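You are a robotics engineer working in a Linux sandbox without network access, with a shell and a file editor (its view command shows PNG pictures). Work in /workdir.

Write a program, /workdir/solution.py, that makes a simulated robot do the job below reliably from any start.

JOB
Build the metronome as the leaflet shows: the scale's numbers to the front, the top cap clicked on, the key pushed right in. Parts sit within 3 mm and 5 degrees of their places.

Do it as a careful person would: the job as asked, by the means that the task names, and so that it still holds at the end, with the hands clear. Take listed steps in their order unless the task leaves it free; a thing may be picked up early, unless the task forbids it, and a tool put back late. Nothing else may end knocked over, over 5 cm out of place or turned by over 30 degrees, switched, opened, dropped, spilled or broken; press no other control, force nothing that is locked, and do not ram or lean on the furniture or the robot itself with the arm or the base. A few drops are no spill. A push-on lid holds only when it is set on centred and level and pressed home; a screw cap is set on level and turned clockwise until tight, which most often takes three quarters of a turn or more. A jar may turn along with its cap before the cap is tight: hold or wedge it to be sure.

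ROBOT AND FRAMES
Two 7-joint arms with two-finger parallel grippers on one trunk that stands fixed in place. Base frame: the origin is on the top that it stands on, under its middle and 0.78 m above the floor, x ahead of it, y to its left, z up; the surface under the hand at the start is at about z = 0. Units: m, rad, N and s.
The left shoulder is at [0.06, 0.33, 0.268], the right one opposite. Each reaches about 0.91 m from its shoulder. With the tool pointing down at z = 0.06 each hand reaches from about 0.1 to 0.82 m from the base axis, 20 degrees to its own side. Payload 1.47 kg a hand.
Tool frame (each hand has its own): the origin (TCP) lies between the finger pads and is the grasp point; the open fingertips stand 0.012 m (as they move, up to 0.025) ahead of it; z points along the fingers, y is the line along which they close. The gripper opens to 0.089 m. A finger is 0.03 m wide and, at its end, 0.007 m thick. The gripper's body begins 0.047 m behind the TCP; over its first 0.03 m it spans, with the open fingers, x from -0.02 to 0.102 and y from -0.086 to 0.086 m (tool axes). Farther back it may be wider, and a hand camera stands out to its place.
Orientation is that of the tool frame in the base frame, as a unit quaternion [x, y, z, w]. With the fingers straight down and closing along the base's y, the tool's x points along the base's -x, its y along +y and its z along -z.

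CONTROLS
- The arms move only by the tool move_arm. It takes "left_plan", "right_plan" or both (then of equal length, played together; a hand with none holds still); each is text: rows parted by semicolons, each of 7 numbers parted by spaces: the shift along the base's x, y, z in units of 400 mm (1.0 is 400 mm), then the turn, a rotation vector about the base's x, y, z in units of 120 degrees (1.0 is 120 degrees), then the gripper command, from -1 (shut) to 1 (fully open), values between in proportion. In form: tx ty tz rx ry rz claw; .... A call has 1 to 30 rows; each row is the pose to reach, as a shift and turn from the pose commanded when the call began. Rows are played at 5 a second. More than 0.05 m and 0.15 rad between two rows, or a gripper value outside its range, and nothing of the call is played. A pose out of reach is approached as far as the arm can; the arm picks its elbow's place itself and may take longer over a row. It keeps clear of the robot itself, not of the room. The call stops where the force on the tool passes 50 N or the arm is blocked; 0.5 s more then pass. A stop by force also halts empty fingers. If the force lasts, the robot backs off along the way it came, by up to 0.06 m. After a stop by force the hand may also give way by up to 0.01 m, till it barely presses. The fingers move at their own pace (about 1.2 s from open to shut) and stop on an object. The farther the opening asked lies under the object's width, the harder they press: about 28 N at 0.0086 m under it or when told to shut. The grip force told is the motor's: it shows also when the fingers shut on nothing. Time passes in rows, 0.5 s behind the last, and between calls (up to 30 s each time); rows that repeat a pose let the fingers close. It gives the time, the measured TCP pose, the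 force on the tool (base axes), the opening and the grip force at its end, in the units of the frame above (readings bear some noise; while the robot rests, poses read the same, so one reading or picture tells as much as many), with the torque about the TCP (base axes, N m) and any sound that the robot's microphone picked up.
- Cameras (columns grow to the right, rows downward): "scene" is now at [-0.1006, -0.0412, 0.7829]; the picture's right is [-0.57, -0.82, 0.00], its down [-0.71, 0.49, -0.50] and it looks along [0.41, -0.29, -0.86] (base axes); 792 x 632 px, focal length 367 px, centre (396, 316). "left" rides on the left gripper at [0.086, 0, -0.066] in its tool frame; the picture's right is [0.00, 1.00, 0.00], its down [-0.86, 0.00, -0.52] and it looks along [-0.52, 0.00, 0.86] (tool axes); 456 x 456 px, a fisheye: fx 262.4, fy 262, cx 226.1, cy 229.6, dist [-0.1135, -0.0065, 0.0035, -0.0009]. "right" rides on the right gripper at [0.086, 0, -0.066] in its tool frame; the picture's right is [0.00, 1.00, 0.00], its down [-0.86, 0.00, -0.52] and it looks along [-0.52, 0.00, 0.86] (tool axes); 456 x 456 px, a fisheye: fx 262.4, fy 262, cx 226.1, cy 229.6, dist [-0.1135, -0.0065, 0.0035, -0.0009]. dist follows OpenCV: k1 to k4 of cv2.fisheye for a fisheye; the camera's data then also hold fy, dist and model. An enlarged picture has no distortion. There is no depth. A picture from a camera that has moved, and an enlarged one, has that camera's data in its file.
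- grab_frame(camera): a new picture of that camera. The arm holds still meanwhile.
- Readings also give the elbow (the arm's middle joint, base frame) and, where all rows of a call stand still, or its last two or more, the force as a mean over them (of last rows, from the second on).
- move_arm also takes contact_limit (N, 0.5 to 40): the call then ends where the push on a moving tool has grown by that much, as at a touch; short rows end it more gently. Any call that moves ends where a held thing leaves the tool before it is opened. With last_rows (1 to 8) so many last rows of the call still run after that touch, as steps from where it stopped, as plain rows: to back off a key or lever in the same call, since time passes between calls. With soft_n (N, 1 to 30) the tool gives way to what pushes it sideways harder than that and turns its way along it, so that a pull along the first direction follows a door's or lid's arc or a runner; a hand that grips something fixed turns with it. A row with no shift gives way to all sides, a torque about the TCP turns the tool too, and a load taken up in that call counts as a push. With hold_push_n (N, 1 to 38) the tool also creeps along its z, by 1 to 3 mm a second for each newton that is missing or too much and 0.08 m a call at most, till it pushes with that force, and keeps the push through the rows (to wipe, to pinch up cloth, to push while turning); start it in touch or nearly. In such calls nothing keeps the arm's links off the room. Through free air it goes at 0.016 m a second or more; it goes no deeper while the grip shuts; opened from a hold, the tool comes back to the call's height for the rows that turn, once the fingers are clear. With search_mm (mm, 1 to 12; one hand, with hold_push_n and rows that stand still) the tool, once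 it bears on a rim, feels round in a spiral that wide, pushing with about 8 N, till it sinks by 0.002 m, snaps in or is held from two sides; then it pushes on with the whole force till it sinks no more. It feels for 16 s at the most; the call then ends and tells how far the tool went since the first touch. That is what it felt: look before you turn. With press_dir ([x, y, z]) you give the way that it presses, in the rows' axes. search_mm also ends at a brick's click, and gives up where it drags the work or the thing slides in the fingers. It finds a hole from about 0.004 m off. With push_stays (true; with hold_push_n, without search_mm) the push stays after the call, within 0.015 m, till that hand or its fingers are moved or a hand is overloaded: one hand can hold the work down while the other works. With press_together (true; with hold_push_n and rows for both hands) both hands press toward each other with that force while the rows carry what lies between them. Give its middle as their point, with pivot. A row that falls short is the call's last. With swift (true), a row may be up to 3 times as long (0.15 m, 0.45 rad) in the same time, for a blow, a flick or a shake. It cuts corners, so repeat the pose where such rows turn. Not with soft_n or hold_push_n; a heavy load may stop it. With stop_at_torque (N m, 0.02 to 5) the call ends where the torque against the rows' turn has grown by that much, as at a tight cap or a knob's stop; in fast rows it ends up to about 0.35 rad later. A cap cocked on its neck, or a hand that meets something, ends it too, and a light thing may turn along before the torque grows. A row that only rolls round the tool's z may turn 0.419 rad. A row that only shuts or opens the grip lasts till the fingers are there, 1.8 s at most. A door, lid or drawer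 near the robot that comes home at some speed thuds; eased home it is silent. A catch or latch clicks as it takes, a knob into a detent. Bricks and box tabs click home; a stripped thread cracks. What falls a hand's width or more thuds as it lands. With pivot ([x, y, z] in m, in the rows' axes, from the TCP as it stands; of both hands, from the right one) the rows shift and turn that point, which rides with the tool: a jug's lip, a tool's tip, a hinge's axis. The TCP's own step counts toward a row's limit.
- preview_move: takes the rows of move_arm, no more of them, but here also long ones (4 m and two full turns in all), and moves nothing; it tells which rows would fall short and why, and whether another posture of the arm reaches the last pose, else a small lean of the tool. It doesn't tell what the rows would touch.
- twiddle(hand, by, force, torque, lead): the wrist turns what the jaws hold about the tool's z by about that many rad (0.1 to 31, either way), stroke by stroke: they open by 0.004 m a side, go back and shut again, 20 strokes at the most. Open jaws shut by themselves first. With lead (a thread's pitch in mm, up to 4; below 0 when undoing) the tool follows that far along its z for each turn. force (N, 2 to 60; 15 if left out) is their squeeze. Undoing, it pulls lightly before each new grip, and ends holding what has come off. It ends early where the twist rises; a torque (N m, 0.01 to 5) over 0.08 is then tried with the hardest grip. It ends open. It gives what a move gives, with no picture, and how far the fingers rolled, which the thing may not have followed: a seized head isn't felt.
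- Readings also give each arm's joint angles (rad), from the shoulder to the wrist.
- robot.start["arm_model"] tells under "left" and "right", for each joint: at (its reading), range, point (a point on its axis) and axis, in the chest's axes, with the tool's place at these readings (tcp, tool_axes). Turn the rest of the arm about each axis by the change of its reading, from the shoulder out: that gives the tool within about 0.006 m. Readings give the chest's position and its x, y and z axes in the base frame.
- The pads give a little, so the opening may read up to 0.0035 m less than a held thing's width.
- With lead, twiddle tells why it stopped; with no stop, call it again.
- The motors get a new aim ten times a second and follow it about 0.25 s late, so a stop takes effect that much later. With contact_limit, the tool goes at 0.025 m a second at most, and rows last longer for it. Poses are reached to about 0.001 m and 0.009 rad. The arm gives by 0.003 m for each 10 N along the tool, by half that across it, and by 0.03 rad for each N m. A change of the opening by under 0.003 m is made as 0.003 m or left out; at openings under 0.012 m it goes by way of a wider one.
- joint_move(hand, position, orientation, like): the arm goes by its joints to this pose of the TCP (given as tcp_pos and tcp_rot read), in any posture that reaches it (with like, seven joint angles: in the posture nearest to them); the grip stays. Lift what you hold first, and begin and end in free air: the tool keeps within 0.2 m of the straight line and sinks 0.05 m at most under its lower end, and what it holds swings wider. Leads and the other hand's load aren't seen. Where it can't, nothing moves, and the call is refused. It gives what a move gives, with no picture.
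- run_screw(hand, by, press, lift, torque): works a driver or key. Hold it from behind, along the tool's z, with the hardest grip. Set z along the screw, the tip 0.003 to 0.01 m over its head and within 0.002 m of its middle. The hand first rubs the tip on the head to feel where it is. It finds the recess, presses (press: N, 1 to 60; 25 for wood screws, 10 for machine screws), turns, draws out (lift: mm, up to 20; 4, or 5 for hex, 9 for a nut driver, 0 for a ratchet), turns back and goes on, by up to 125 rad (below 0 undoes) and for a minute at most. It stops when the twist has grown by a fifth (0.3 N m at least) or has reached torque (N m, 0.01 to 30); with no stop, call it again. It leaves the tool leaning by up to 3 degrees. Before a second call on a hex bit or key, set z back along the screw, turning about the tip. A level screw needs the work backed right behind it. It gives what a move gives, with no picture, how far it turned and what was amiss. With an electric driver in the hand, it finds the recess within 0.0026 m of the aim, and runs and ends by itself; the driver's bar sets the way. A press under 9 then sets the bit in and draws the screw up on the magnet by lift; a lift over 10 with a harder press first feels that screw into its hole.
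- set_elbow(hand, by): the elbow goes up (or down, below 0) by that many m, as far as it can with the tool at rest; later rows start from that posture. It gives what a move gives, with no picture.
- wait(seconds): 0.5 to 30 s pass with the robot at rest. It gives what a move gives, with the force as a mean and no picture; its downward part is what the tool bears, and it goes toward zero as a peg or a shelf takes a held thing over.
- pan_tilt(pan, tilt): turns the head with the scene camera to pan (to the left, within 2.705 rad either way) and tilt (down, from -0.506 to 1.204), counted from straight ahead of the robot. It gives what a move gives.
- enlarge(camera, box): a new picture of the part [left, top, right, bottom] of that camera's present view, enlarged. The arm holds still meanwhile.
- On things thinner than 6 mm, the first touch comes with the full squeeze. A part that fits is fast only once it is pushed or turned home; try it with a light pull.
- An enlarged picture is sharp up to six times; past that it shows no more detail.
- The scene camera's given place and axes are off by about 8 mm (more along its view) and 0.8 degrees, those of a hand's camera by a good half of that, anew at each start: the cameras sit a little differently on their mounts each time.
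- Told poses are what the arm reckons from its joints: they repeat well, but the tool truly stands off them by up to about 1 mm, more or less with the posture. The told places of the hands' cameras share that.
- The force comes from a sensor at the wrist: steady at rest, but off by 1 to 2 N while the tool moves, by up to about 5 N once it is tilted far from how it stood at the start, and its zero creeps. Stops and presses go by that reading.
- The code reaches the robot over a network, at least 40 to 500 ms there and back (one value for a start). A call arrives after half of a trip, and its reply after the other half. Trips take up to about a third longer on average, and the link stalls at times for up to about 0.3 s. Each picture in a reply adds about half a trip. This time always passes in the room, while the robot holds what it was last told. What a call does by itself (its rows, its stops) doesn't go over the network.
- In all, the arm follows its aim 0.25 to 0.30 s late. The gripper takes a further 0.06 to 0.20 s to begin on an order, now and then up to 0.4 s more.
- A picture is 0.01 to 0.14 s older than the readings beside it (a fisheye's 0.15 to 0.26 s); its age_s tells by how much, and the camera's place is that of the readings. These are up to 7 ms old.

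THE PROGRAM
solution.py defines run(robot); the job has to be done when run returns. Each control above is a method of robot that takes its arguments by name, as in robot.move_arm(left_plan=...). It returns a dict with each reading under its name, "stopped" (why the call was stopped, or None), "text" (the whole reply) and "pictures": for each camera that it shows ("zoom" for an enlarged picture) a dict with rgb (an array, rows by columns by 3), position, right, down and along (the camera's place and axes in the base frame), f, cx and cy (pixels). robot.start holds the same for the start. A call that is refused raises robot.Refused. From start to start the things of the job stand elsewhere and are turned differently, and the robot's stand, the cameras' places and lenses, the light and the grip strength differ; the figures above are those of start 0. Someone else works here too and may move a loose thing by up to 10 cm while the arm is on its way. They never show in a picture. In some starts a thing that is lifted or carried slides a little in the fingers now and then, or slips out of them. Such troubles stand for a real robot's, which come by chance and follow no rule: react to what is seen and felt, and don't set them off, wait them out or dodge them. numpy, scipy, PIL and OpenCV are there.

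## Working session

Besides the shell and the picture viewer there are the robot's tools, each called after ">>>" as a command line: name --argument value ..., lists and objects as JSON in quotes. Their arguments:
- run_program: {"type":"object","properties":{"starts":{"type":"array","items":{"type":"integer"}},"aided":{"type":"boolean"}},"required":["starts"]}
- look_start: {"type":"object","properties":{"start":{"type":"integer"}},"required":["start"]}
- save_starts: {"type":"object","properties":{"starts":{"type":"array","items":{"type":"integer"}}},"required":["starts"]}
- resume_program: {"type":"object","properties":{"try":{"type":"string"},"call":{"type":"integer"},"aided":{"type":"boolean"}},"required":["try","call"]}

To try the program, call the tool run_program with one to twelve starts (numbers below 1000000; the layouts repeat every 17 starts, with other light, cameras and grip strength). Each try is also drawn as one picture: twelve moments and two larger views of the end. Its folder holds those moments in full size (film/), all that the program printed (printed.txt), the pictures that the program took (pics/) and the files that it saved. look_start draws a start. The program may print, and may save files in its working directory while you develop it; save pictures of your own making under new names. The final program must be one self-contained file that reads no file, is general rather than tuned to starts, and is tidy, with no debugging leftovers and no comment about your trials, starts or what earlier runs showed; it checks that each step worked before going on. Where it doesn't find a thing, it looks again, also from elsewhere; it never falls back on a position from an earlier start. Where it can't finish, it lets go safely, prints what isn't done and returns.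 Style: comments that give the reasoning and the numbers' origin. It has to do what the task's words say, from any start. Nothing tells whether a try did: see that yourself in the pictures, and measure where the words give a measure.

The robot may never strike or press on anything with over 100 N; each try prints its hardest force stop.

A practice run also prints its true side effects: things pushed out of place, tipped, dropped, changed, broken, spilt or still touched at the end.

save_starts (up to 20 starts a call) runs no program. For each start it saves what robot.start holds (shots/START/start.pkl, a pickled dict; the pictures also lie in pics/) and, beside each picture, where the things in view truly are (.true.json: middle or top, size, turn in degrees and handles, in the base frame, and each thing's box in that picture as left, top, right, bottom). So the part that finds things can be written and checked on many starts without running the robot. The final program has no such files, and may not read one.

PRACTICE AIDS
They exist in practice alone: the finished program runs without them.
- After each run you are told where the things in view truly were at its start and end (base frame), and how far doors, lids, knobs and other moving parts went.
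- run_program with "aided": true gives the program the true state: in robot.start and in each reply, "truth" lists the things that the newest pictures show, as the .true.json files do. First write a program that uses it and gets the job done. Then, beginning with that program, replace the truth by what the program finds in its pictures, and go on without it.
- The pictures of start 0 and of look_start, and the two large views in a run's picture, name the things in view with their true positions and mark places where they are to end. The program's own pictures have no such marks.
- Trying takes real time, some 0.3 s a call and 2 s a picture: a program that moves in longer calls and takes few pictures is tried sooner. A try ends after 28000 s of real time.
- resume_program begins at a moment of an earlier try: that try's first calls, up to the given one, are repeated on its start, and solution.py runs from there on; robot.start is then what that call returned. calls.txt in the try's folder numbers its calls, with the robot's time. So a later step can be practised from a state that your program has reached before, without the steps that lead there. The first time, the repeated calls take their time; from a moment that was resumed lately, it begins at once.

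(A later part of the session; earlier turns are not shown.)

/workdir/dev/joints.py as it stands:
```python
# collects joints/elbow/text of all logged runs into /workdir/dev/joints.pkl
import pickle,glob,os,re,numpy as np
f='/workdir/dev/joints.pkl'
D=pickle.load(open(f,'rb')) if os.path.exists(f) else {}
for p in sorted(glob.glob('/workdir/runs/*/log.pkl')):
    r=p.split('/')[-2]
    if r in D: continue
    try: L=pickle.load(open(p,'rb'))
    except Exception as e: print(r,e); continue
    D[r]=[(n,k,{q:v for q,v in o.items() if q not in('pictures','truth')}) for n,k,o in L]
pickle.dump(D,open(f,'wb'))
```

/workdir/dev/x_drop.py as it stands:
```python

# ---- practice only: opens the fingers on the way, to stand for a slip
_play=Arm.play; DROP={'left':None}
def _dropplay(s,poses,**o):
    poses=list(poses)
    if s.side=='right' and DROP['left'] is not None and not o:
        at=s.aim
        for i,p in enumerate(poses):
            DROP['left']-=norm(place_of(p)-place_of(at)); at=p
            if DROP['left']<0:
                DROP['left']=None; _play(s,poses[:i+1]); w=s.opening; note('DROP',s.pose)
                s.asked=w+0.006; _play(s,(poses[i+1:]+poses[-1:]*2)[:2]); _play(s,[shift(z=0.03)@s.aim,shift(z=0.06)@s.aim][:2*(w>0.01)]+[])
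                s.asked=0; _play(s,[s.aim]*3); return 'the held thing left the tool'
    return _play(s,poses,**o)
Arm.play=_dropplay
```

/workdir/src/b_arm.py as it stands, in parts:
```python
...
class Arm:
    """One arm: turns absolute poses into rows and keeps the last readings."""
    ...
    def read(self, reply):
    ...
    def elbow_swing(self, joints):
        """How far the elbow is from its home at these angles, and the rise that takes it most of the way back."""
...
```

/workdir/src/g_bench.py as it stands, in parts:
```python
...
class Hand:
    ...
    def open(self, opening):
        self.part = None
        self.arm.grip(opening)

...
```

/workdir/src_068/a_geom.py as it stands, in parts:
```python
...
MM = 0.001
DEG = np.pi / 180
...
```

>>> run_program --starts '[3013,3016,3017,1023,1031,1001]' --aided true

```text
start 3013: the program ran to its end; ended at 700 s after 362 calls; force stops 0; side effects: none; picture: runs/073_start3013/film.png
truly, at the start (base frame, m): clockwork movement middle [0.219, -0.022, 0.028], turned 157.0 degrees; tempo scale middle [0.309, -0.175, 0.083], turned -90.0 degrees; pendulum rod middle [0.302, -0.103, 0.086], turned -90.0 degrees; sliding weight middle [0.252, -0.09, 0.016], turned -81.0 degrees; pyramid case middle [0.271, -0.485, 0.1], turned -96.0 degrees; winding key middle [0.211, -0.601, 0.022], turned -90.0 degrees; top cap middle [0.296, -0.595, 0.022], turned -90.0 degrees; cell phone middle [0.581, 0.018, 0.545], turned -73.0 degrees; battery tester middle [0.577, 0.042, 0.563], turned 9.0 degrees; mug middle [0.588, -0.119, 0.588], turned -95.0 degrees; desk calculator seven button middle [0.546, -0.265, 0.561], slid to -0.0 (shut 0.0, open 0.003); rechargeable battery middle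 [0.566, 0.128, 0.547], turned -91.0 degrees; desk calculator eight button middle [0.572, -0.26, 0.561], slid to -0.0 (shut 0.0, open 0.003); desk calculator four button middle [0.551, -0.29, 0.561], slid to -0.0 (shut 0.0, open 0.003); desk calculator nine button middle [0.597, -0.255, 0.561], slid to -0.0 (shut 0.0, open 0.003); desk calculator middle [0.588, -0.275, 0.549], turned 11.0 degrees
truly, at the end (base frame, m): clockwork movement middle [0.256, -0.308, 0.044], turned -93.0 degrees; tempo scale middle [0.254, -0.308, 0.127], turned -93.0 degrees; pendulum rod middle [0.238, -0.31, 0.115], turned -106.0 degrees; sliding weight middle [0.238, -0.31, 0.135], turned -127.0 degrees; pyramid case middle [0.258, -0.307, 0.116], turned -91.0 degrees; winding key middle [0.252, -0.352, 0.046], turned -92.0 degrees; top cap middle [0.245, -0.307, 0.219], turned -90.0 degrees; ultrasonic cleaner lid middle [0.497, -0.66, 0.124], turned to -0.0 degrees (shut 0.0, open 100.0); rechargeable battery middle [0.566, 0.128, 0.547], turned -91.0 degrees; ultrasonic cleaner start button middle [0.407, -0.72, 0.048], slid to -0.0 (shut 0.0, open 0.003); ultrasonic cleaner middle [0.478, -0.66, 0.06], turned -90.0 degrees; leaflet middle [0.45, -0.31, 0.154], turned -90.0 degrees; metronome plinth middle [0.258, -0.309, 0.023], turned -91.0 degrees; battery tester middle [0.577, 0.042, 0.563], turned 9.0 degrees; project board middle [0.259, -0.31, 0.019], turned -90.0 degrees; battery tester contact spring middle [0.561, 0.01, 0.574], slid to -0.0 (shut 0.0, open 0.002)
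truly, parts that move: desk calculator seven button slides from 0 (shut) to 3 (open) mm: -0 at the start, -0 to -0 on the way, -0 at the end; desk calculator eight button slides from 0 (shut) to 3 (open) mm: -0 at the start, -0 to -0 on the way, -0 at the end; desk calculator four button slides from 0 (shut) to 3 (open) mm: -0 at the start, -0 to -0 on the way, -0 at the end; desk calculator nine button slides from 0 (shut) to 3 (open) mm: -0 at the start, -0 to -0 on the way, -0 at the end; desk calculator five button slides from 0 (shut) to 3 (open) mm: -0 at the start, -0 to -0 on the way, -0 at the end; ultrasonic cleaner start button slides from 0 (shut) to 3 (open) mm: -0 at the start, -0 to -0 on the way, -0 at the end; ultrasonic cleaner lid turns from 0 (shut) to 100 (open) degrees: -0 at the start, -0 to -0 on the way, -0 at the end; desk calculator one button slides from 0 (shut) to 3 (open) mm: -0 at the start, -0 to -0 on the way, -0 at the end
The metronome is built.

start 3016: the program ran to its end; ended at 729 s after 373 calls; force stops 0; side effects: none; picture: runs/073_start3016/film.png
truly, at the start (base frame, m): clockwork movement middle [0.22, -0.185, 0.028], turned -82.0 degrees; tempo scale middle [0.309, -0.175, 0.083], turned -90.0 degrees; pendulum rod middle [0.302, -0.103, 0.086], turned -90.0 degrees; sliding weight middle [0.312, -0.214, 0.016], turned -173.0 degrees; pyramid case middle [0.216, -0.479, 0.1], turned 80.0 degrees; winding key middle [0.211, -0.601, 0.022], turned -90.0 degrees; top cap middle [0.296, -0.595, 0.022], turned -90.0 degrees; battery tester middle [0.587, 0.049, 0.563], turned 2.0 degrees; rechargeable battery middle [0.562, 0.127, 0.547], turned -75.0 degrees; mug middle [0.588, -0.119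, 0.588], turned -95.0 degrees; desk calculator seven button middle [0.546, -0.265, 0.561], slid to -0.0 (shut 0.0, open 0.003); desk calculator eight button middle [0.572, -0.26, 0.561], slid to -0.0 (shut 0.0, open 0.003); desk calculator nine button middle [0.597, -0.255, 0.561], slid to -0.0 (shut 0.0, open 0.003); desk calculator four button middle [0.551, -0.29, 0.561], slid to -0.0 (shut 0.0, open 0.003); desk calculator middle [0.588, -0.275, 0.549], turned 11.0 degrees; desk calculator five button middle [0.577, -0.285, 0.561], slid to -0.0 (shut 0.0, open 0.003)
truly, at the end (base frame, m): clockwork movement middle [0.258, -0.308, 0.044], turned -92.0 degrees; tempo scale middle [0.255, -0.308, 0.127], turned -91.0 degrees; pendulum rod middle [0.24, -0.31, 0.115], turned -106.0 degrees; sliding weight middle [0.24, -0.31, 0.135], turned 6.0 degrees; pyramid case middle [0.258, -0.308, 0.116], turned -90.0 degrees; winding key middle [0.255, -0.352, 0.046], turned -91.0 degrees; top cap middle [0.246, -0.308, 0.219], turned -90.0 degrees; ultrasonic cleaner lid middle [0.497, -0.66, 0.124], turned to -0.0 degrees (shut 0.0, open 100.0); rechargeable battery middle [0.562, 0.127, 0.547], turned -75.0 degrees; ultrasonic cleaner start button middle [0.407, -0.72, 0.048], slid to -0.0 (shut 0.0, open 0.003); ultrasonic cleaner middle [0.478, -0.66, 0.06], turned -90.0 degrees; leaflet middle [0.45, -0.31, 0.154], turned -90.0 degrees; metronome plinth middle [0.26, -0.309, 0.023], turned -90.0 degrees; project board middle [0.259, -0.31, 0.019], turned -90.0 degrees; battery tester middle [0.587, 0.049, 0.563], turned 2.0 degrees; silver bangle middle [0.28, -0.82, 0.006], turned 0.0 degrees
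truly, parts that move: desk calculator seven button slides from 0 (shut) to 3 (open) mm: -0 at the start, -0 to -0 on the way, -0 at the end; desk calculator eight button slides from 0 (shut) to 3 (open) mm: -0 at the start, -0 to -0 on the way, -0 at the end; desk calculator nine button slides from 0 (shut) to 3 (open) mm: -0 at the start, -0 to -0 on the way, -0 at the end; desk calculator four button slides from 0 (shut) to 3 (open) mm: -0 at the start, -0 to -0 on the way, -0 at the end; desk calculator five button slides from 0 (shut) to 3 (open) mm: -0 at the start, -0 to -0 on the way, -0 at the end; ultrasonic cleaner start button slides from 0 (shut) to 3 (open) mm: -0 at the start, -0 to -0 on the way, -0 at the end; ultrasonic cleaner lid turns from 0 (shut) to 100 (open) degrees: -0 at the start, -0 to -0 on the way, -0 at the end; desk calculator one button slides from 0 (shut) to 3 (open) mm: -0 at the start, -0 to -0 on the way, -0 at the end
The metronome is built.

start 3017: the program ran to its end; ended at 753 s after 329 calls; force stops 0; side effects: none; picture: runs/073_start3017/film.png
truly, at the start (base frame, m): clockwork movement middle [0.21, -0.2, 0.028], turned 169.0 degrees; tempo scale middle [0.309, -0.175, 0.083], turned -90.0 degrees; pendulum rod middle [0.302, -0.103, 0.086], turned -90.0 degrees; sliding weight middle [0.217, -0.03, 0.016], turned -82.0 degrees; pyramid case middle [0.228, -0.455, 0.1], turned -114.0 degrees; winding key middle [0.211, -0.601, 0.022], turned -90.0 degrees; top cap middle [0.28, -0.606, 0.022], turned -49.0 degrees; mug middle [0.588, -0.119, 0.588], turned -95.0 degrees; silver bangle middle [0.28, -0.82, 0.006], turned 0.0 degrees; desk calculator middle [0.594, -0.278, 0.549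], turned 6.0 degrees; bench lamp middle [0.501, 0.01, 0.228], turned -90.0 degrees; ultrasonic cleaner start button middle [0.407, -0.72, 0.048], slid to -0.0 (shut 0.0, open 0.003); running medal middle [0.36, -0.83, 0.003], turned 0.0 degrees
truly, at the end (base frame, m): clockwork movement middle [0.258, -0.309, 0.044], turned -92.0 degrees; tempo scale middle [0.256, -0.309, 0.127], turned -92.0 degrees; pendulum rod middle [0.24, -0.31, 0.115], turned -105.0 degrees; sliding weight middle [0.24, -0.312, 0.135], turned -127.0 degrees; pyramid case middle [0.259, -0.309, 0.116], turned -90.0 degrees; winding key middle [0.255, -0.353, 0.047], turned -91.0 degrees; top cap middle [0.246, -0.309, 0.219], turned 90.0 degrees; ultrasonic cleaner lid middle [0.497, -0.66, 0.124], turned to -0.0 degrees (shut 0.0, open 100.0); ultrasonic cleaner start button middle [0.407, -0.72, 0.048], slid to -0.0 (shut 0.0, open 0.003); ultrasonic cleaner middle [0.478, -0.66, 0.06], turned -90.0 degrees; leaflet middle [0.45, -0.31, 0.154], turned -90.0 degrees; metronome plinth middle [0.26, -0.31, 0.023], turned -90.0 degrees; project board middle [0.259, -0.31, 0.019], turned -90.0 degrees; silver bangle middle [0.28, -0.82, 0.006], turned 0.0 degrees; battery tester middle [0.595, 0.034, 0.563], turned 2.0 degrees; battery tester contact spring middle [0.575, 0.005, 0.574], slid to -0.0 (shut 0.0, open 0.002)
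truly, parts that move: ultrasonic cleaner start button slides from 0 (shut) to 3 (open) mm: -0 at the start, -0 to -0 on the way, -0 at the end; ultrasonic cleaner lid turns from 0 (shut) to 100 (open) degrees: -0 at the start, -0 to -0 on the way, -0 at the end; bench lamp switch slides from 0 (shut) to 2 (open) mm: -0 at the start, -0 to -0 on the way, -0 at the end; battery tester contact spring slides from 0 (shut) to 2 (open) mm: -0 at the start, -0 to -0 on the way, -0 at the end
Trying again: the movement slipped out of the fingers.
The metronome is built.

start 1023: the program ran to its end; ended at 680 s after 344 calls; force stops 0; side effects: none; picture: runs/073_start1023/film.png
truly, at the start (base frame, m): clockwork movement middle [0.269, -0.115, 0.028], turned -158.0 degrees; tempo scale middle [0.309, -0.275, 0.083], turned -90.0 degrees; pendulum rod middle [0.302, -0.203, 0.086], turned -90.0 degrees; sliding weight middle [0.211, -0.181, 0.016], turned -33.0 degrees; pyramid case middle [0.252, -0.557, 0.1], turned -114.0 degrees; winding key middle [0.211, -0.701, 0.022], turned -90.0 degrees; top cap middle [0.297, -0.695, 0.022], turned -90.0 degrees; cell phone middle [0.588, -0.05, 0.545], turned -90.0 degrees; battery tester middle [0.591, -0.026, 0.563], turned -8.0 degrees; mug middle [0.588, -0.219, 0.588], turned -95.0 degrees; silver bangle middle [0.28, -0.92, 0.006], turned 0.0 degrees; bench lamp middle [0.501, -0.09, 0.228], turned -90.0 degrees; desk calculator seven button middle [0.545, -0.354, 0.561], slid to -0.0 (shut 0.0, open 0.003); ultrasonic cleaner start button middle [0.407, -0.82, 0.048], slid to -0.0 (shut 0.0, open 0.003); desk calculator eight button middle [0.571, -0.352, 0.561], slid to -0.0 (shut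 0.0, open 0.003); desk calculator four button middle [0.546, -0.38, 0.561], slid to -0.0 (shut 0.0, open 0.003)
truly, at the end (base frame, m): clockwork movement middle [0.258, -0.409, 0.044], turned -92.0 degrees; tempo scale middle [0.256, -0.408, 0.127], turned -92.0 degrees; pendulum rod middle [0.24, -0.411, 0.115], turned -106.0 degrees; sliding weight middle [0.239, -0.411, 0.135], turned 66.0 degrees; pyramid case middle [0.259, -0.409, 0.116], turned -90.0 degrees; winding key middle [0.255, -0.453, 0.046], turned -89.0 degrees; top cap middle [0.247, -0.409, 0.219], turned -90.0 degrees; ultrasonic cleaner lid middle [0.497, -0.76, 0.124], turned to -0.0 degrees (shut 0.0, open 100.0); ultrasonic cleaner start button middle [0.407, -0.82, 0.048], slid to -0.0 (shut 0.0, open 0.003); ultrasonic cleaner middle [0.478, -0.76, 0.06], turned -90.0 degrees; leaflet middle [0.45, -0.41, 0.154], turned -90.0 degrees; metronome plinth middle [0.26, -0.41, 0.023], turned -90.0 degrees; battery tester middle [0.591, -0.026, 0.563], turned -8.0 degrees; cell phone middle [0.588, -0.05, 0.545], turned -90.0 degrees; project board middle [0.259, -0.41, 0.019], turned -90.0 degrees; silver bangle middle [0.28, -0.92, 0.006], turned 0.0 degrees
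truly, parts that move: desk calculator seven button slides from 0 (shut) to 3 (open) mm: -0 at the start, -0 to -0 on the way, -0 at the end; ultrasonic cleaner start button slides from 0 (shut) to 3 (open) mm: -0 at the start, -0 to -0 on the way, -0 at the end; desk calculator eight button slides from 0 (shut) to 3 (open) mm: -0 at the start, -0 to -0 on the way, -0 at the end; desk calculator four button slides from 0 (shut) to 3 (open) mm: -0 at the start, -0 to -0 on the way, -0 at the end; ultrasonic cleaner lid turns from 0 (shut) to 100 (open) degrees: -0 at the start, -0 to -0 on the way, -0 at the end; desk calculator one button slides from 0 (shut) to 3 (open) mm: -0 at the start, -0 to -0 on the way, -0 at the end; desk calculator clear button slides from 0 (shut) to 3 (open) mm: -0 at the start, -0 to -0 on the way, -0 at the end; desk calculator five button slides from 0 (shut) to 3 (open) mm: -0 at the start, -0 to -0 on the way, -0 at the end
Trying again: the key is not where it was.
Trying again: the key slipped out of the fingers.
The metronome is built.

start 1031: the program ran to its end; ended at 633 s after 329 calls; force stops 0; side effects: none; picture: runs/073_start1031/film.png
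truly, at the start (base frame, m): clockwork movement middle [0.22, -0.135, 0.028], turned -82.0 degrees; tempo scale middle [0.309, -0.125, 0.083], turned -90.0 degrees; pendulum rod middle [0.302, -0.053, 0.086], turned -90.0 degrees; sliding weight middle [0.231, -0.041, 0.016], turned 40.0 degrees; pyramid case middle [0.264, -0.396, 0.1], turned -177.0 degrees; winding key middle [0.211, -0.551, 0.022], turned -90.0 degrees; top cap middle [0.31, -0.546, 0.022], turned 47.0 degrees; mug middle [0.588, -0.069, 0.588], turned -95.0 degrees; desk calculator seven button middle [0.557, -0.214, 0.561], slid to -0.0 (shut 0.0, open 0.003); desk calculator eight button middle [0.582, -0.211, 0.561], slid to -0.0 (shut 0.0, open 0.003); desk calculator four button middle [0.56, -0.24, 0.561], slid to -0.0 (shut 0.0, open 0.003); rechargeable battery middle [0.599, 0.193, 0.547], turned -113.0 degrees; desk calculator middle [0.598, -0.227, 0.549], turned 7.0 degrees; desk calculator five button middle [0.586, -0.237, 0.561], slid to -0.0 (shut 0.0, open 0.003); desk calculator nine button middle [0.608, -0.208, 0.561], slid to -0.0 (shut 0.0, open 0.003); desk calculator one button middle [0.563, -0.266, 0.561], slid to -0.0 (shut 0.0, open 0.003)
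truly, at the end (base frame, m): clockwork movement middle [0.258, -0.259, 0.044], turned -92.0 degrees; tempo scale middle [0.255, -0.259, 0.127], turned -92.0 degrees; pendulum rod middle [0.24, -0.261, 0.115], turned -106.0 degrees; sliding weight middle [0.239, -0.261, 0.135], turned -7.0 degrees; pyramid case middle [0.259, -0.258, 0.116], turned -90.0 degrees; winding key middle [0.255, -0.303, 0.047], turned -91.0 degrees; top cap middle [0.247, -0.258, 0.219], turned 90.0 degrees; ultrasonic cleaner lid middle [0.497, -0.61, 0.124], turned to -0.0 degrees (shut 0.0, open 100.0); ultrasonic cleaner start button middle [0.407, -0.67, 0.048], slid to -0.0 (shut 0.0, open 0.003); rechargeable battery middle [0.599, 0.193, 0.547], turned -113.0 degrees; ultrasonic cleaner middle [0.478, -0.61, 0.06], turned -90.0 degrees; leaflet middle [0.45, -0.26, 0.154], turned -90.0 degrees; metronome plinth middle [0.26, -0.26, 0.023], turned -90.0 degrees; project board middle [0.259, -0.26, 0.019], turned -90.0 degrees; battery tester middle [0.591, 0.108, 0.563], turned -1.0 degrees; silver bangle middle [0.28, -0.77, 0.006], turned 0.0 degrees
truly, parts that move: desk calculator seven button slides from 0 (shut) to 3 (open) mm: -0 at the start, -0 to -0 on the way, -0 at the end; desk calculator eight button slides from 0 (shut) to 3 (open) mm: -0 at the start, -0 to -0 on the way, -0 at the end; desk calculator four button slides from 0 (shut) to 3 (open) mm: -0 at the start, -0 to -0 on the way, -0 at the end; desk calculator five button slides from 0 (shut) to 3 (open) mm: -0 at the start, -0 to -0 on the way, -0 at the end; desk calculator nine button slides from 0 (shut) to 3 (open) mm: -0 at the start, -0 to -0 on the way, -0 at the end; desk calculator one button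 slides from 0 (shut) to 3 (open) mm: -0 at the start, -0 to -0 on the way, -0 at the end; ultrasonic cleaner start button slides from 0 (shut) to 3 (open) mm: -0 at the start, -0 to -0 on the way, -0 at the end; ultrasonic cleaner lid turns from 0 (shut) to 100 (open) degrees: -0 at the start, -0 to -0 on the way, -0 at the end
The metronome is built.

start 1001: the program ran to its end; ended at 676 s after 312 calls; force stops 0; side effects: none; picture: runs/073_start1001/film.png
truly, at the start (base frame, m): clockwork movement middle [0.258, -0.047, 0.028], turned -159.0 degrees; tempo scale middle [0.309, -0.175, 0.083], turned -90.0 degrees; pendulum rod middle [0.302, -0.103, 0.086], turned -90.0 degrees; sliding weight middle [0.264, -0.199, 0.016], turned -72.0 degrees; pyramid case middle [0.265, -0.463, 0.1], turned 80.0 degrees; winding key middle [0.212, -0.601, 0.022], turned -90.0 degrees; top cap middle [0.297, -0.595, 0.022], turned -90.0 degrees; mug middle [0.588, -0.119, 0.588], turned -95.0 degrees; desk calculator middle [0.588, -0.275, 0.549], turned 11.0 degrees; silver bangle middle [0.28, -0.82, 0.006], turned 0.0 degrees; bench lamp middle [0.501, 0.01, 0.228], turned -90.0 degrees; ultrasonic cleaner start button middle [0.407, -0.72, 0.048], slid to -0.0 (shut 0.0, open 0.003); running medal middle [0.36, -0.83, 0.003], turned 0.0 degrees; leaflet middle [0.45, -0.31, 0.154], turned -90.0 degrees
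truly, at the end (base frame, m): clockwork movement middle [0.258, -0.309, 0.044], turned -92.0 degrees; tempo scale middle [0.256, -0.309, 0.127], turned -92.0 degrees; pendulum rod middle [0.24, -0.311, 0.115], turned -106.0 degrees; sliding weight middle [0.24, -0.311, 0.135], turned -116.0 degrees; pyramid case middle [0.258, -0.31, 0.116], turned -90.0 degrees; winding key middle [0.254, -0.353, 0.047], turned -92.0 degrees; top cap middle [0.246, -0.31, 0.219], turned -91.0 degrees; ultrasonic cleaner lid middle [0.497, -0.66, 0.124], turned to -0.0 degrees (shut 0.0, open 100.0); ultrasonic cleaner start button middle [0.407, -0.72, 0.048], slid to -0.0 (shut 0.0, open 0.003); ultrasonic cleaner middle [0.478, -0.66, 0.06], turned -90.0 degrees; leaflet middle [0.45, -0.31, 0.154], turned -90.0 degrees; metronome plinth middle [0.26, -0.31, 0.023], turned -90.0 degrees; project board middle [0.259, -0.31, 0.019], turned -90.0 degrees; battery tester middle [0.585, 0.037, 0.563], turned 5.0 degrees; silver bangle middle [0.28, -0.82, 0.006], turned 0.0 degrees; battery tester contact spring middle [0.566, 0.007, 0.574], slid to -0.0 (shut 0.0, open 0.002)
truly, parts that move: ultrasonic cleaner start button slides from 0 (shut) to 3 (open) mm: -0 at the start, -0 to -0 on the way, -0 at the end; ultrasonic cleaner lid turns from 0 (shut) to 100 (open) degrees: -0 at the start, -0 to -0 on the way, -0 at the end; bench lamp switch slides from 0 (shut) to 2 (open) mm: -0 at the start, -0 to -0 on the way, -0 at the end; battery tester contact spring slides from 0 (shut) to 2 (open) mm: -0 at the start, -0 to -0 on the way, -0 at the end
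The metronome is built.
```

```bash
cd /workdir; cat > dev/elb.py <<'E'
# usage: elb.py run-prefix: elbow statistics
import os; os.system('python /workdir/dev/joints.py')
exec(open('/workdir/dev/ikfit.py').read())
import re
for r,L in D.items():
    if not r.startswith(sys.argv[1]): continue
    a=Arm(NS(start=L[0][2]),'right'); O=[o for n,k,o in L[6:] if 'right_elbow' in o]
    E=np.array([o['right_elbow'] for o in O])/MM; Q=np.array([o['right_joint angles'] for o in O])
    S=[(round(a.elbow_swing(np.array(o['right_joint angles']))[0]/DEG),i) for i,(n,k,o) in enumerate(L) if 'right_elbow' in o and i>6]
    print(r,'tucks',sum(n=='set_elbow' for n,k,o in L),'refused',sum('refused' in o for n,k,o in L),'swing',max(S),'E',E.min(0).round(),E.max(0).round(),'j1',Q[:,0].min(),Q[:,0].max(),'j7',Q[:,6].min(),Q[:,6].max(),
      [(i,x[:80]) for i,(n,k,o) in enumerate(L) if n!='set_elbow' for x in re.findall('.*(?:leant|out of reach|blocked|hardest press).*',o.get('text',''))][:3])
E
python dev/elb.py 073; grep -h "elbow\|tucked" runs/073_start1023/notes.txt | paste - - | cut -c1-120; grep -h "window" runs/073*/notes.txt; cat dev/slip.sh dev/x_slip.py
```

```text
073_start1001 tucks 10 refused 0 swing (55, 210) E [-200. -596.  312.] [  94. -151.  566.] j1 -0.801 1.272 j7 -2.457 2.379 []
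073_start1023 tucks 12 refused 0 swing (50, 240) E [-204. -606.  227.] [  42. -207.  563.] j1 -0.831 1.206 j7 -2.447 2.316 []
073_start1031 tucks 11 refused 0 swing (55, 246) E [-198. -583.  232.] [  81. -233.  565.] j1 -0.351 1.381 j7 -1.948 2.482 []
073_start3013 tucks 15 refused 0 swing (61, 53) E [-192. -603.  240.] [ 130. -155.  566.] j1 -0.817 2.105 j7 -3.081 2.279 []
073_start3016 tucks 16 refused 0 swing (61, 209) E [-200. -590.  261.] [  95. -141.  564.] j1 -1.031 1.33 j7 -2.587 2.475 []
073_start3017 tucks 7 refused 0 swing (51, 266) E [-199. -589.  270.] [  76. -155.  565.] j1 -0.717 1.295 j7 -2.147 2.347 []
4 elbow [70.3 -71.1]	5 tucked [23.6 -46.4] [-0.1 -0.8 -1.1 2.1 -0.7 1.5 2.2]
9 elbow [50.0 93.4]	10 tucked [9.2 12.8] [0.3 -1.4 -0.4 2.8 -0.4 1.4 -0.1]
30 elbow [49.2 100.6]	31 tucked [14.7 25.9] [0.4 -1.2 -0.6 2.4 -0.3 1.8 -1.3]
57 elbow [49.5 -51.2]	58 tucked [18.2 -37.0] [-0.2 -1.0 -0.7 2.7 -0.2 1.4 1.3]
93 elbow [48.2 80.4]	94 tucked [12.1 13.8] [0.5 -1.1 -0.4 2.5 -0.5 1.7 -1.0]
166 elbow [49.8 79.9]	167 tucked [12.4 13.9] [0.4 -1.2 -0.4 2.6 -0.4 1.8 -1.2]
206 elbow [48.1 -60.8]	207 tucked [16.2 -36.7] [0.5 -0.7 -1.4 2.4 -0.9 1.0 1.0]
236 elbow [46.8 40.2]	237 tucked [13.3 4.6] [0.6 -0.9 -0.2 2.2 -0.4 2.2 -0.6]
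240 elbow [49.7 68.1]	241 tucked [11.2 11.5] [0.4 -1.3 -0.3 2.5 -0.4 1.9 -1.8]
250 elbow [48.4 -18.9]	251 tucked [21.8 -19.3] [-0.2 -0.9 -0.3 2.3 -0.5 1.5 1.0]
256 elbow [48.5 93.7]	257 tucked [13.2 21.5] [0.4 -1.3 -0.6 2.5 -0.3 1.7 -1.1]
336 elbow [49.2 75.0]	337 tucked [12.6 13.0] [0.5 -1.1 -0.4 2.5 -0.4 1.7 -1.7]
310 window [0.1 -1.4] 0.27
342 window [-0.2 -1.6] 0.39
327 window [0.1 -1.4] 0.29
360 window [-1.3 -1.8] 0.32
369 window [-0.3 -1.0] 0.29
327 window [-0.7 -2.5] 0.33
# usage: slip.sh "scale rod" howmany
cd /workdir; (cat dev/x_drop.py; echo "WHICH='$1'.split(); HOWMANY=$2"; cat dev/x_slip.py) > /tmp/x.py; sh dev/build.sh /tmp/x.py
_rng=np.random.default_rng(); _close=Hand.close_on
_todo=list(_rng.choice(WHICH,HOWMANY,replace=False))
def _cl(s,part,grip):
    _close(s,part,grip); DROP['left']=None
    if part.name in _todo:
        _todo.remove(part.name); DROP['left']=_rng.uniform(0.035,{'scale':0.15,'key':0.17,'rod':0.22,'movement':0.15}.get(part.name,0.3))
Hand.close_on=_cl
```

```bash
cd /workdir && ls && ls src dev && wc -l src/* && cat src/j_job.py
```

```text
dev
pics
runs
shots
solution.py
src
src_016
src_019
src_022
src_023
src_027
src_030
src_036
src_038
src_039
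src_049
src_050
src_062
src_068
start0
dev:
base.py
build.sh
calls.py
capdata.py
e1.py
e2.py
e3.py
e4.py
e5.py
e6.py
e7.py
e8.py
ed.py
elb.py
end.py
fell.py
final.py
final_a.py
final_b.py
final_c.py
final_d.py
guardsim.py
guardsim2.py
guardsim3.py
guardsim4.py
hunts.py
ikfit.py
joints.pkl
joints.py
jt.py
lab.py
leads.py
lean.py
logger.py
m0.npy
mock.py
mont.py
n.sh
off.py
p.py
plan.py
pm.py
q.py
replan.py
replay.sh
rows.py
show.py
slip.sh
starts.py
sw.py
swing.py
tr.py
upto.py
x_case.py
x_drop.py
x_elbow.py
x_elbow2.py
x_peek.py
x_replay.py
x_roll.py
x_side.py
x_slip.py
x_stat.py
x_text.py
x_tip.py
x_window.py

src:
a_geom.py
b_arm.py
c_shape.py
d_parts.py
e_vision.py
f_camera.py
g_bench.py
h_eyes.py
j_job.py
   109 src/a_geom.py
   156 src/b_arm.py
   103 src/c_shape.py
   337 src/d_parts.py
   259 src/e_vision.py
    53 src/f_camera.py
   394 src/g_bench.py
   366 src/h_eyes.py
   448 src/j_job.py
  2225 total


# ----------------------------------------------------------------------- job

GIVE = 0.4 * MM         # of the arm and the pads together, for each newton of push
PEGS = (14 * MM, 0)     # their middle on the plinth
PEG_PLAY = 2.2 * DEG    # how far the movement can turn on them, either way
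ASIDES = np.array([(0, 0), (0, -2), (1.7, 1), (-1.7, 1), (1.7, -1), (-1.7, -1), (0, 2)]) * MM
TRIES = 12              # for each part


class Job:
    def __init__(self, robot):
        self.bench = Bench(robot)
        self.hand = Hand(robot, self.bench)
        self.arm = self.hand.arm
        self.helper = Helper(robot)
        self.eyes = Eyes(robot, self.bench, self.hand, self.helper)
        self.rod_thrown = False

    def over(self, part, tool):
        """The tool's pose, raised till the fingers are clear over the part and what stands by it."""
        if part.name == "key" and abs(tool[2, 1]) > 0.3:    # rolled about its wing, they go back along themselves
            return tool @ shift(z=-0.04)
        top = max(other.corners()[:, 2].max() for other in self.bench.kit
                  if other is part or other.fitted and part.at_seat())
        return shift(z=max(top + 1.5 * CLEAR - apply(tool, hand_skin(0.018))[:, 2].min(), 0)) @ tool

    def grasp(self, part, grip):
        """Looks at the part from over it and again from around it, and shuts the fingers on it."""
        hand, seated = self.hand, part.at_seat()
        self.arm.set_opening(max(grip.opening, 0.05))
        hand.travel(self.over(part, part.pose @ grip.pose))
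        if not (part.astray or seated and (part.slim or part.roll)):
            self.eyes.see(part)
        if seated and part.name == "key" and part.misfit(part.nose)[1] > 3 * DEG:
            part.pose = part.goal(part.left_to_go())    # the fingers set it straight as they shut
        tool = part.pose @ grip.pose
        self.arm.set_opening(grip.opening)
        hand.slide(self.over(part, tool), rest=2)
        if not grip.low or seated:
            hand.slide(tool, 0.005, rest=1, contact_limit=5)
        elif hand.slide(shift(z=5 * MM) @ tool, 0.005, rest=1, contact_limit=5):
            if not hand.slide(shift(z=-1.5 * MM) @ tool, 0.5 * MM, contact_limit=2):
                hand.slide(at_height(self.arm.aim, self.arm.pose[2, 3] + 0.3 * MM))
        note("down", inv(tool) @ self.arm.pose, self.arm.force) if part.astray else None
        if norm(place_of(tool) - place_of(self.arm.pose)) > 2.5 * MM:
            raise Trouble("the fingers met something over the %s" % part.name)
        if not (part.astray or seated):
            self.eyes.see(part, part.look_alikes)
        hand.close_on(part, grip)

    def rake(self, part):
        """Pushes a part out of a corner with the shut fingertips."""
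        hand, (tool, way) = self.hand, self.bench.plan_rake(part)
        self.arm.set_opening(0)
        hand.travel(self.over(part, tool))
        if not hand.slide(tool, MM, contact_limit=2):
            hand.slide(at_height(self.arm.aim, self.arm.pose[2, 3] + 0.5 * MM))
        note("rake", inv(self.bench.board) @ self.arm.pose, inv(tool) @ self.arm.pose, way / MM, self.arm.force)
        hand.slide_by(way, 0.003, contact_limit=3)
        note("raked", inv(self.bench.board) @ self.arm.pose, self.arm.force)
        hand.slide_by(-4 * MM * unit(way))
        hand.slide(self.over(part, self.arm.aim), 0.006)
        part.pose, part.last_held, part.dead_ends = None, part.pose, []

    def draw_out(self, part):
        """Draws a key that is part way in back, till it is clear of the case."""
        if part.name == "key" and part.misfit(part.nose)[0] < 0.052:
            self.hand.slide_by(part.goal()[:3, 1] * (part.left_to_go() - 0.056), 0.002)

    def lift(self, part):
        """Lifts the part clear of the mat or its holder, even if it slides on the way."""
        hand = self.hand
        self.draw_out(part)
        if self.bench.in_holder(part, part.pose):
            hand.slide_by(0.055 * part.pose[:3, 2] * np.sign(part.pose[2, 2]), 0.006, rest=2)
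        else:
            hand.slide_by((0, 0, 0.03 if part.astray else 0.012), 0.006, rest=2)
        height = part.corners()[:, 2].min()
        self.eyes.see_held(must=not hand.grip.makeshift)
        slid = height - part.corners()[:, 2].min()
        if slid > 5 * MM:
            hand.slide_by((0, 0, slid), 0.006)
        part.astray = False

    def feel_for_hole(self, way, free):
        """Lets the arm's own search find a hole. That moves the aim, which the force then tells."""
        arm, aim = self.arm, self.arm.aim
        self.hand.play([aim] * 3, hold_push_n=5, search_mm=3, press_dir=way.tolist())
        if not arm.reply["stopped"]:
            arm.aim = moved_to(aim, place_of(arm.pose) + GIVE * (free - arm.force))

    def touches(self, part, goal, way, depth):
        """Moves the held part along way toward goal till it touches, and yields the force in free air.

        Where it stops on the hole's rim, depth short of goal, the scale or the rod
        is slid about. That would drag at what stands by then, so the later parts
        are drawn back instead, and tried 2 mm aside.
        """
        hand, stick = self.hand, part.name in ("scale", "rod")
        slid = stick and not hand.grip.makeshift

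        def short():
            return (apply(goal, part.nose) - apply(part.pose, part.nose)) @ way

        start, across = short(), np.array([goal[:3, 0], np.cross(way, goal[:3, 0])])
        for aside in ASIDES[:1 if slid else None] @ across * (0.45 if stick else 1):
            self.arm.trim()
            hand.slide(shift(*aside - short() * way) @ goal @ inv(hand.hold), 0.006, rest=1)
            free = self.arm.force
            # The end of the way is slow: a jolt of 20 mm a second would throw the scale or the rod over.
            if short() < 0.02 or hand.slide_by(way * (short() - 0.019), 0.004, contact_limit=3.5):
                hand.slide_by(way * (short() + 6 * MM), MM, contact_limit=3.5)
            note("left", short() / MM, "force", self.arm.force - free, "at", inv(goal) @ part.pose)
            if slid and abs(short() - depth) < 2.5 * MM:
                self.feel_for_hole(way, free)
                note("search", "at", inv(goal) @ part.pose)
            yield free
            if abs(short() - depth) > 2.5 * MM:
                break
            hand.slide_by(-4 * MM * way, 0.002)
        hand.slide_by(way * (short() - start), 0.004)

    def level_key(self, key):
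        """Lays the key's nose on the floor of the case's slot, to learn its height.

        The camera looks down on the key, and can't tell whether it has sagged.
        """
        hand, sill = self.hand, (0, 28 * MM, 0)
        for rise in np.array((0, 4, -4, 8, -8, 12)) * MM:
            outside, inside = (shift(z=rise) @ key.goal(short) @ inv(hand.hold) for short in (0.054, 0.035))
            hand.slide(outside, 0.006, rest=1)
            if hand.slide(inside, 0.002, rest=1, contact_limit=2.5):
                # The slot is 9 mm higher than the key is thick, and has the hole behind its middle.
                hand.slide_by((0, 0, -9 * MM), 0.6 * MM, contact_limit=2)
                sag = apply(key.pose - key.goal(), sill)[2] + 4.5 * MM
                note("sag", sag / MM, rise / MM, bool(self.arm.reply["stopped"]))
                # It swings about the pads, which are as far behind its middle as the sill is ahead.
                swing = turn(*key.pose[0, :3] * -sag / (2 * sill[1]))
                hand.hold = hand.hold @ shift(y=-sill[1]) @ swing @ shift(*sill)
                hand.taken, key.pose = hand.hold, self.arm.pose @ hand.hold
                return
            hand.slide(outside, 0.006)
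        raise Trouble("the key does not find the slot in the case")

    def set_down(self, part, place):
        """Lowers the held part onto the mat or into its holder."""
        into_holder = part.holder_shape and self.bench.in_holder(part, place)
        depth = part.holder_shape.corners[:, 2].max() if into_holder else 0
        for _ in range(4):
            self.hand.travel(shift(z=depth + 0.015) @ place @ inv(self.hand.hold))
            if into_holder:
                holder = Part("holder", part.holder_shape)
                holder.pose = shift(*place_of(place)) @ turn(z=yaw_of(place))
                self.eyes.line_up(part, shift(z=depth) @ place, holder)
                place = holder.pose
            else:
                self.eyes.see_held(must=False)
            for _ in self.touches(part, place, np.array([0, 0, -1.0]), depth):
                if not depth and not self.arm.reply["stopped"]:     # it is higher in the fingers than it seemed
                    self.hand.slide_by((0, 0, -0.03), MM, contact_limit=3.5)
                if not depth or part.pose[2, 3] - place[2, 3] < depth - 8 * MM:
                    return
        raise Trouble("the %s does not go into its holder" % part.name)

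    def insert(self, part):
        """Leads the held part into its seat and presses it. Returns whether it felt home."""
        for attempt in range(4 if part.slim else 3):
            mouth = part.goal(part.depth)
            self.hand.travel(mouth @ part.hover @ inv(self.hand.hold))
            self.eyes.line_up(part, mouth, part.base)
            if part.left_to_go() < part.depth + 4 * MM:     # it has slid down on the way
                continue
            goal = part.goal()
            if part.name == "key":
                self.level_key(part)
                skin = apply(goal @ inv(self.hand.hold), hand_skin(self.hand.width))
                if self.bench.gap(skin[skin[:, 2] > 0.1], CLEAR, part) < 6 * MM:
                    self.draw_out(part)
                    raise Trouble("the key has swung so far that the camera would meet the case")
            if part.name == "weight":
                # It passes the scale's top 3.6 mm off; the rod's tip finds its hole from 2 mm.
                back = apply(inv(part.base.goal()) @ part.goal(part.depth), part.nose)[0] - 2.2 * MM
                goal = goal @ shift(-max(back, 0))
            for free in self.touches(part, goal, goal[:3, :3] @ part.way, part.depth):
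                # A push fit bears on its rim even when it is rightly placed.
                if part.left_to_go() < part.depth + {"cap": 1, "key": attempt}.get(part.name, -1.5) * MM:
                    home = self.press(part, free)
                    # Far past its seat, it has gone down beside the hole. The key may have slid in the fingers.
                    if ((home or part.left_to_go() < min(3 * MM, part.depth - MM))
                            and (part.left_to_go() > -5 * MM or part.name == "key")):
                        return home
            self.draw_out(part)
        raise Trouble("the %s does not go in" % part.name)

    def press(self, part, free):
        """Pushes the held part on in small steps. Returns whether it felt home.

        free is the force that was read in free air.
        """
        way = part.goal()[:3, :3] @ part.way

        def push_on(by):
            load = self.arm.force - free
            aside = load - way * (load @ way)
            if part.name == "key" and part.left_to_go() < part.depth - 3 * MM:
                # A quarter of the push, downward, keeps the movement from tipping on its pegs.
                # Past 2 mm of that, it would be the key that gives way in the fingers.
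                sunk = apply(part.goal() - part.pose, part.nose)[2]
                aside[2] = np.clip(aside[2] + 0.25 * load @ way, -3 * (sunk < 2 * MM), 0.5)
            self.hand.slide_by(way * by + 0.4 * GIVE * aside, 0.8 * MM)
            push = (free - self.arm.force) @ way
            self.helper.push_back(push, self.arm.reply)
            profile.append("%.1f:%.0f%s" % (part.left_to_go() / MM, push, self.arm.reply.get("heard", "")))
            return push

        profile = []
        self.arm.heard, felt, push, stalls, home = "", [], 0, 0, False
        part.presses += 1
        sliding = min(1 + 5 * part.presses, 30)
        for _ in range(30):
            left = part.left_to_go()
            felt.append((left, push))
            # At a stop, 4.5 N more move the hand by under a mm.
            firm = any(push - before > 4.5 and there - left < MM for there, before in felt)
            if part.name == "cap":
                most, home = min(10 + 9 * part.presses, 37), "snap" in self.arm.heard and push > 14
            elif part.name == "key":
                sliding = max(sliding, push) if left > 2.5 * MM else sliding
                most = min(sliding + 11 if left < part.depth - 4 * MM else 11 + 5 * part.presses, 37)
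                home = left < 2.5 * MM and firm and push > sliding + 6
            else:
                most, home = 6, left < 2.5 * MM and push > 5
            stalls += push > most
            if home or stalls > 3 or left < -9 * MM:
                break
            push = push_on(min(1.5 * MM, GIVE * (most + 3 - push)))
        for _ in range(12):
            if push < 2.5:
                break
            push = push_on(-GIVE * min(push - 1, 6))
        note("press", *profile, "force", self.arm.force - free, home, inv(part.goal()) @ part.pose)
        return home or "snap" in self.arm.heard

    def stance(self, part):
        """The pose in which a part with play in its seat is let go.

        The rod can't stand on its round foot: it leans by 1.9 degrees in its bush,
        which takes the weight 3.3 mm aside. The key's push will turn the movement
        on its pegs, and so take the bush 2 mm to the left. So the rod's foot is
        pushed there at once, and the rod is leaned to the right against that, at
        first also a little to the front, so that the weight passes the scale.
        """
        if part.name == "rod":
            turned = turn_about(apply(self.bench["plinth"].pose, (*PEGS, 0)), -PEG_PLAY)
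            left = apply(inv(part.goal()), place_of(turned @ part.ideal()))[1] + MM
            return part.goal() @ shift(y=np.clip(left, MM, 3.5 * MM)) @ turn(1.4 * DEG, -0.35 * DEG)
        if part.name == "weight":
            return part.base.goal() @ turn(1.6 * DEG) @ part.seat
        return part.goal()

    def settle(self, part):
        """Brings the held part into its stance and loosens the fingers, so that it comes to rest between them."""
        hand = self.hand
        if part.name in ("weight", "case"):
            hand.slide(at_height(self.arm.aim, self.arm.pose[2, 3] + MM))
        if part.name in ("rod", "weight"):
            self.eyes.see_held(must=False)
            if not part.at_seat():
                raise Trouble("the %s is beside its seat" % part.name)
        stance = self.stance(part)
        tool = at_height(stance @ inv(hand.hold), self.arm.pose[2, 3])
        hand.slide(tool, 0.6 * MM, rest=1)
        hand.slide_by(0.7 * (place_of(tool) - place_of(self.arm.pose)), rest=1)
        if part.name in ("weight", "case"):
            hand.slide_by((0, 0, -3 * MM), 0.4 * MM, contact_limit=2)
        note("settle", inv(stance) @ part.pose, self.arm.force)
        hand.open(hand.width + 3.5 * MM)
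        hand.slide(self.arm.aim, rest=5)
        part.pose = stance
        if part.name == "weight":
            part.base.pose = stance @ inv(part.seat)

    def roll_key(self, key):
        """Turns the seated key toward the upright wing that the leaflet shows."""
        angles, key.roll = np.linspace(0, key.next_roll() - key.roll, 16), key.next_roll()
        self.hand.play([key.pose @ turn(y=angle) @ inv(key.pose) @ self.arm.aim for angle in angles])
        note("rolled", key.roll / DEG, self.arm.force)

    def turn_movement(self):
        """Draws the movement round to its other stop by the held key, for a rod that leans to the left."""
        # The key first takes up 2 degrees of play in its hole, and is then set straight in that.
        for pivot, by in ((PEGS, 2 * PEG_PLAY + 2.5 * DEG), ((-4 * MM, -12 * MM), -2.5 * DEG)):
            pivot = apply(self.bench["plinth"].pose, (*pivot, 0))
            self.hand.play([turn_about(pivot, angle) @ self.arm.aim for angle in np.linspace(0, by, 16)])
            note("steer", by / DEG, self.arm.force)

    def let_go(self, part):
        self.hand.open(self.hand.grip.opening)
        self.hand.slide(self.over(part, self.arm.aim), rest=1)
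        self.helper.withdraw()

    def fit_part(self, part):
        """Moves the part one step on: to a better place for taking it, into its seat, or home in it."""
        seated = part.at_seat()
        if part.name == "scale" and part.tumbled and not seated:
            self.eyes.read_scale(part)
        if part.name == "cap" and tilt_of(part.pose) < 10 * DEG and not seated:
            self.eyes.read_cap(part)
        if seated and -60 * DEG < part.roll < 0:
            # Two strokes turn a flat key by 70 degrees. The fingers do the rest as they shut on its wing.
            part.roll = -MOST_ROLL
            part.pose = moved_to(part.goal(), place_of(part.pose))
        move = self.bench.plan(part)
        if not move:
            self.rake(part)
            return
        grip, part.pose, place = move
        if not seated:
            part.roll = -grip.roll
        grip.rank += part.astray        # should it fail, another one is tried next
        note("==", part.name, part.grips.index(grip), seated, place is not None and inv(self.bench.board) @ place)
        self.grasp(part, grip)
        if not seated:
            self.lift(part)
        if place is not None:
            self.set_down(part, place)
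            self.let_go(part)
            if self.bench.in_holder(part, place):
                part.pose, part.last_held = place, None
            elif tilt_of(place) > DEG:
                part.pose, part.last_held = None, place
            return
        if part.name == "key":
            self.helper.set_against(self.bench["plinth"].pose)
        home = self.press(part, self.arm.force) if seated else self.insert(part)
        if part.name in ("scale", "rod", "weight", "case"):
            self.settle(part)
        else:
            if part.roll and home:
                self.roll_key(part)
            elif part.name == "key" and self.rod_thrown:
                self.helper.withdraw()
                self.turn_movement()
            part.pose = part.goal()
        self.let_go(part)
        for thing in self.eyes.inspect(part):
            if thing is part or thing.name in ("scale", "rod"):
                thing.fitted = thing.in_place()
        note("off", part.name, part.off_centre() / MM)
        # A stop that was not felt clearly is felt for once more; the cap must be heard.
        if not home and (part.presses < 2 or part.name == "cap"):
            part.fitted = False
        if part.name == "key" and home and part.left_to_go() < 1.5 * MM:
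            part.presses = 1        # should it be taken again, it needs no harder push
        if part.name == "rod" and part.presses < 3 and norm((part.pose - self.stance(part))[:3, 2]) > 1.5 * DEG:
            part.fitted = False
        if part.name == "weight" and part.presses < 4 and norm(part.off_centre()) > 2.3 * MM:
            part.fitted = False

    def free_hands(self):
        """Leaves what is held in its seat or where it was taken, and draws both hands off."""
        hand, part = self.hand, self.hand.part
        if part and not part.at_seat():
            self.set_down(part, hand.source)
        if part:
            self.let_go(part)
        elif self.bench.board is not None:
            hand.draw_off()
        self.helper.withdraw()

    def fit_all(self):
        """Fits the loose parts in their order. After any trouble, it looks at everything anew."""
        bench, trouble = self.bench, None
        while bench.loose():
            part = bench.loose()[0]
            part.tries += 1
            if part.tries > TRIES:
                raise trouble or Trouble("the %s does not stay in its place" % part.name)
            try:
                if trouble:
                    self.free_hands()
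                    self.eyes.survey([bench["plinth"], *bench.loose()])
                elif part.pose is None:
                    self.eyes.survey(bench.loose())
                if part.pose is None:
                    part.tries += 3
                    raise Trouble("the %s is not to be seen" % part.name)
                self.fit_part(part)
                trouble = None
            except Trouble as reason:
                note("TROUBLE", reason)
                print("Trying again: %s." % reason)
                trouble = reason

    def right_case(self, case):
        """Checks the case, and sets it straight if the key's push has lifted it onto a corner block."""
        for attempt in range(3):
            self.eyes.inspect(case)
            case.fitted = case.in_place()
            if case.fitted:
                return
            if attempt < 2:
                case.astray = True
                self.grasp(case, case.grips[0])
                self.settle(case)
                self.let_go(case)
                self.bench["cap"].pose = self.bench["cap"].goal()
        raise Trouble("the case does not sit square on the plinth")

    def build(self):
        bench = self.bench
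        self.helper.park()
        self.eyes.calibrate()
        self.helper.watch(bench.board)
        self.eyes.calibrate_side()
        self.fit_all()
        self.right_case(bench["case"])
        # A jolt may have thrown the rod over inside the case.
        for _ in range(2):
            off = bench["weight"].off_centre() if self.eyes.see_weight() else np.zeros(2)
            if norm(off) < 2.7 * MM or (abs(off[1]) if self.rod_thrown else off[1]) < 1.8 * MM:
                break
            self.rod_thrown, bench["key"].fitted = off[1] > 0, False
            self.fit_all()
        self.hand.travel(hand_pose(apply(bench.board, (-0.02, -0.25, 0.28)), -60 * DEG))

    def give_up(self, reason):
        try:
            self.free_hands()
        except Trouble:
            # The part can't be taken back, so it is lowered on the spot.
            self.arm.move(shift(z=-0.3) @ self.arm.aim, 0.004, contact_limit=3)
            self.hand.open(self.arm.opening + 0.01)
            self.arm.move(shift(z=0.08) @ self.arm.aim, 0.005, contact_limit=8)
            self.helper.withdraw()
        print("Stopped: %s. Not fitted: %s." % (
            reason, ", ".join(part.name for part in self.bench.loose()) or "nothing"))


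def run(robot):
    job = Job(robot)
    try:
        job.build()
        print("The metronome is built.")
    except Trouble as reason:
        job.give_up(reason)
```

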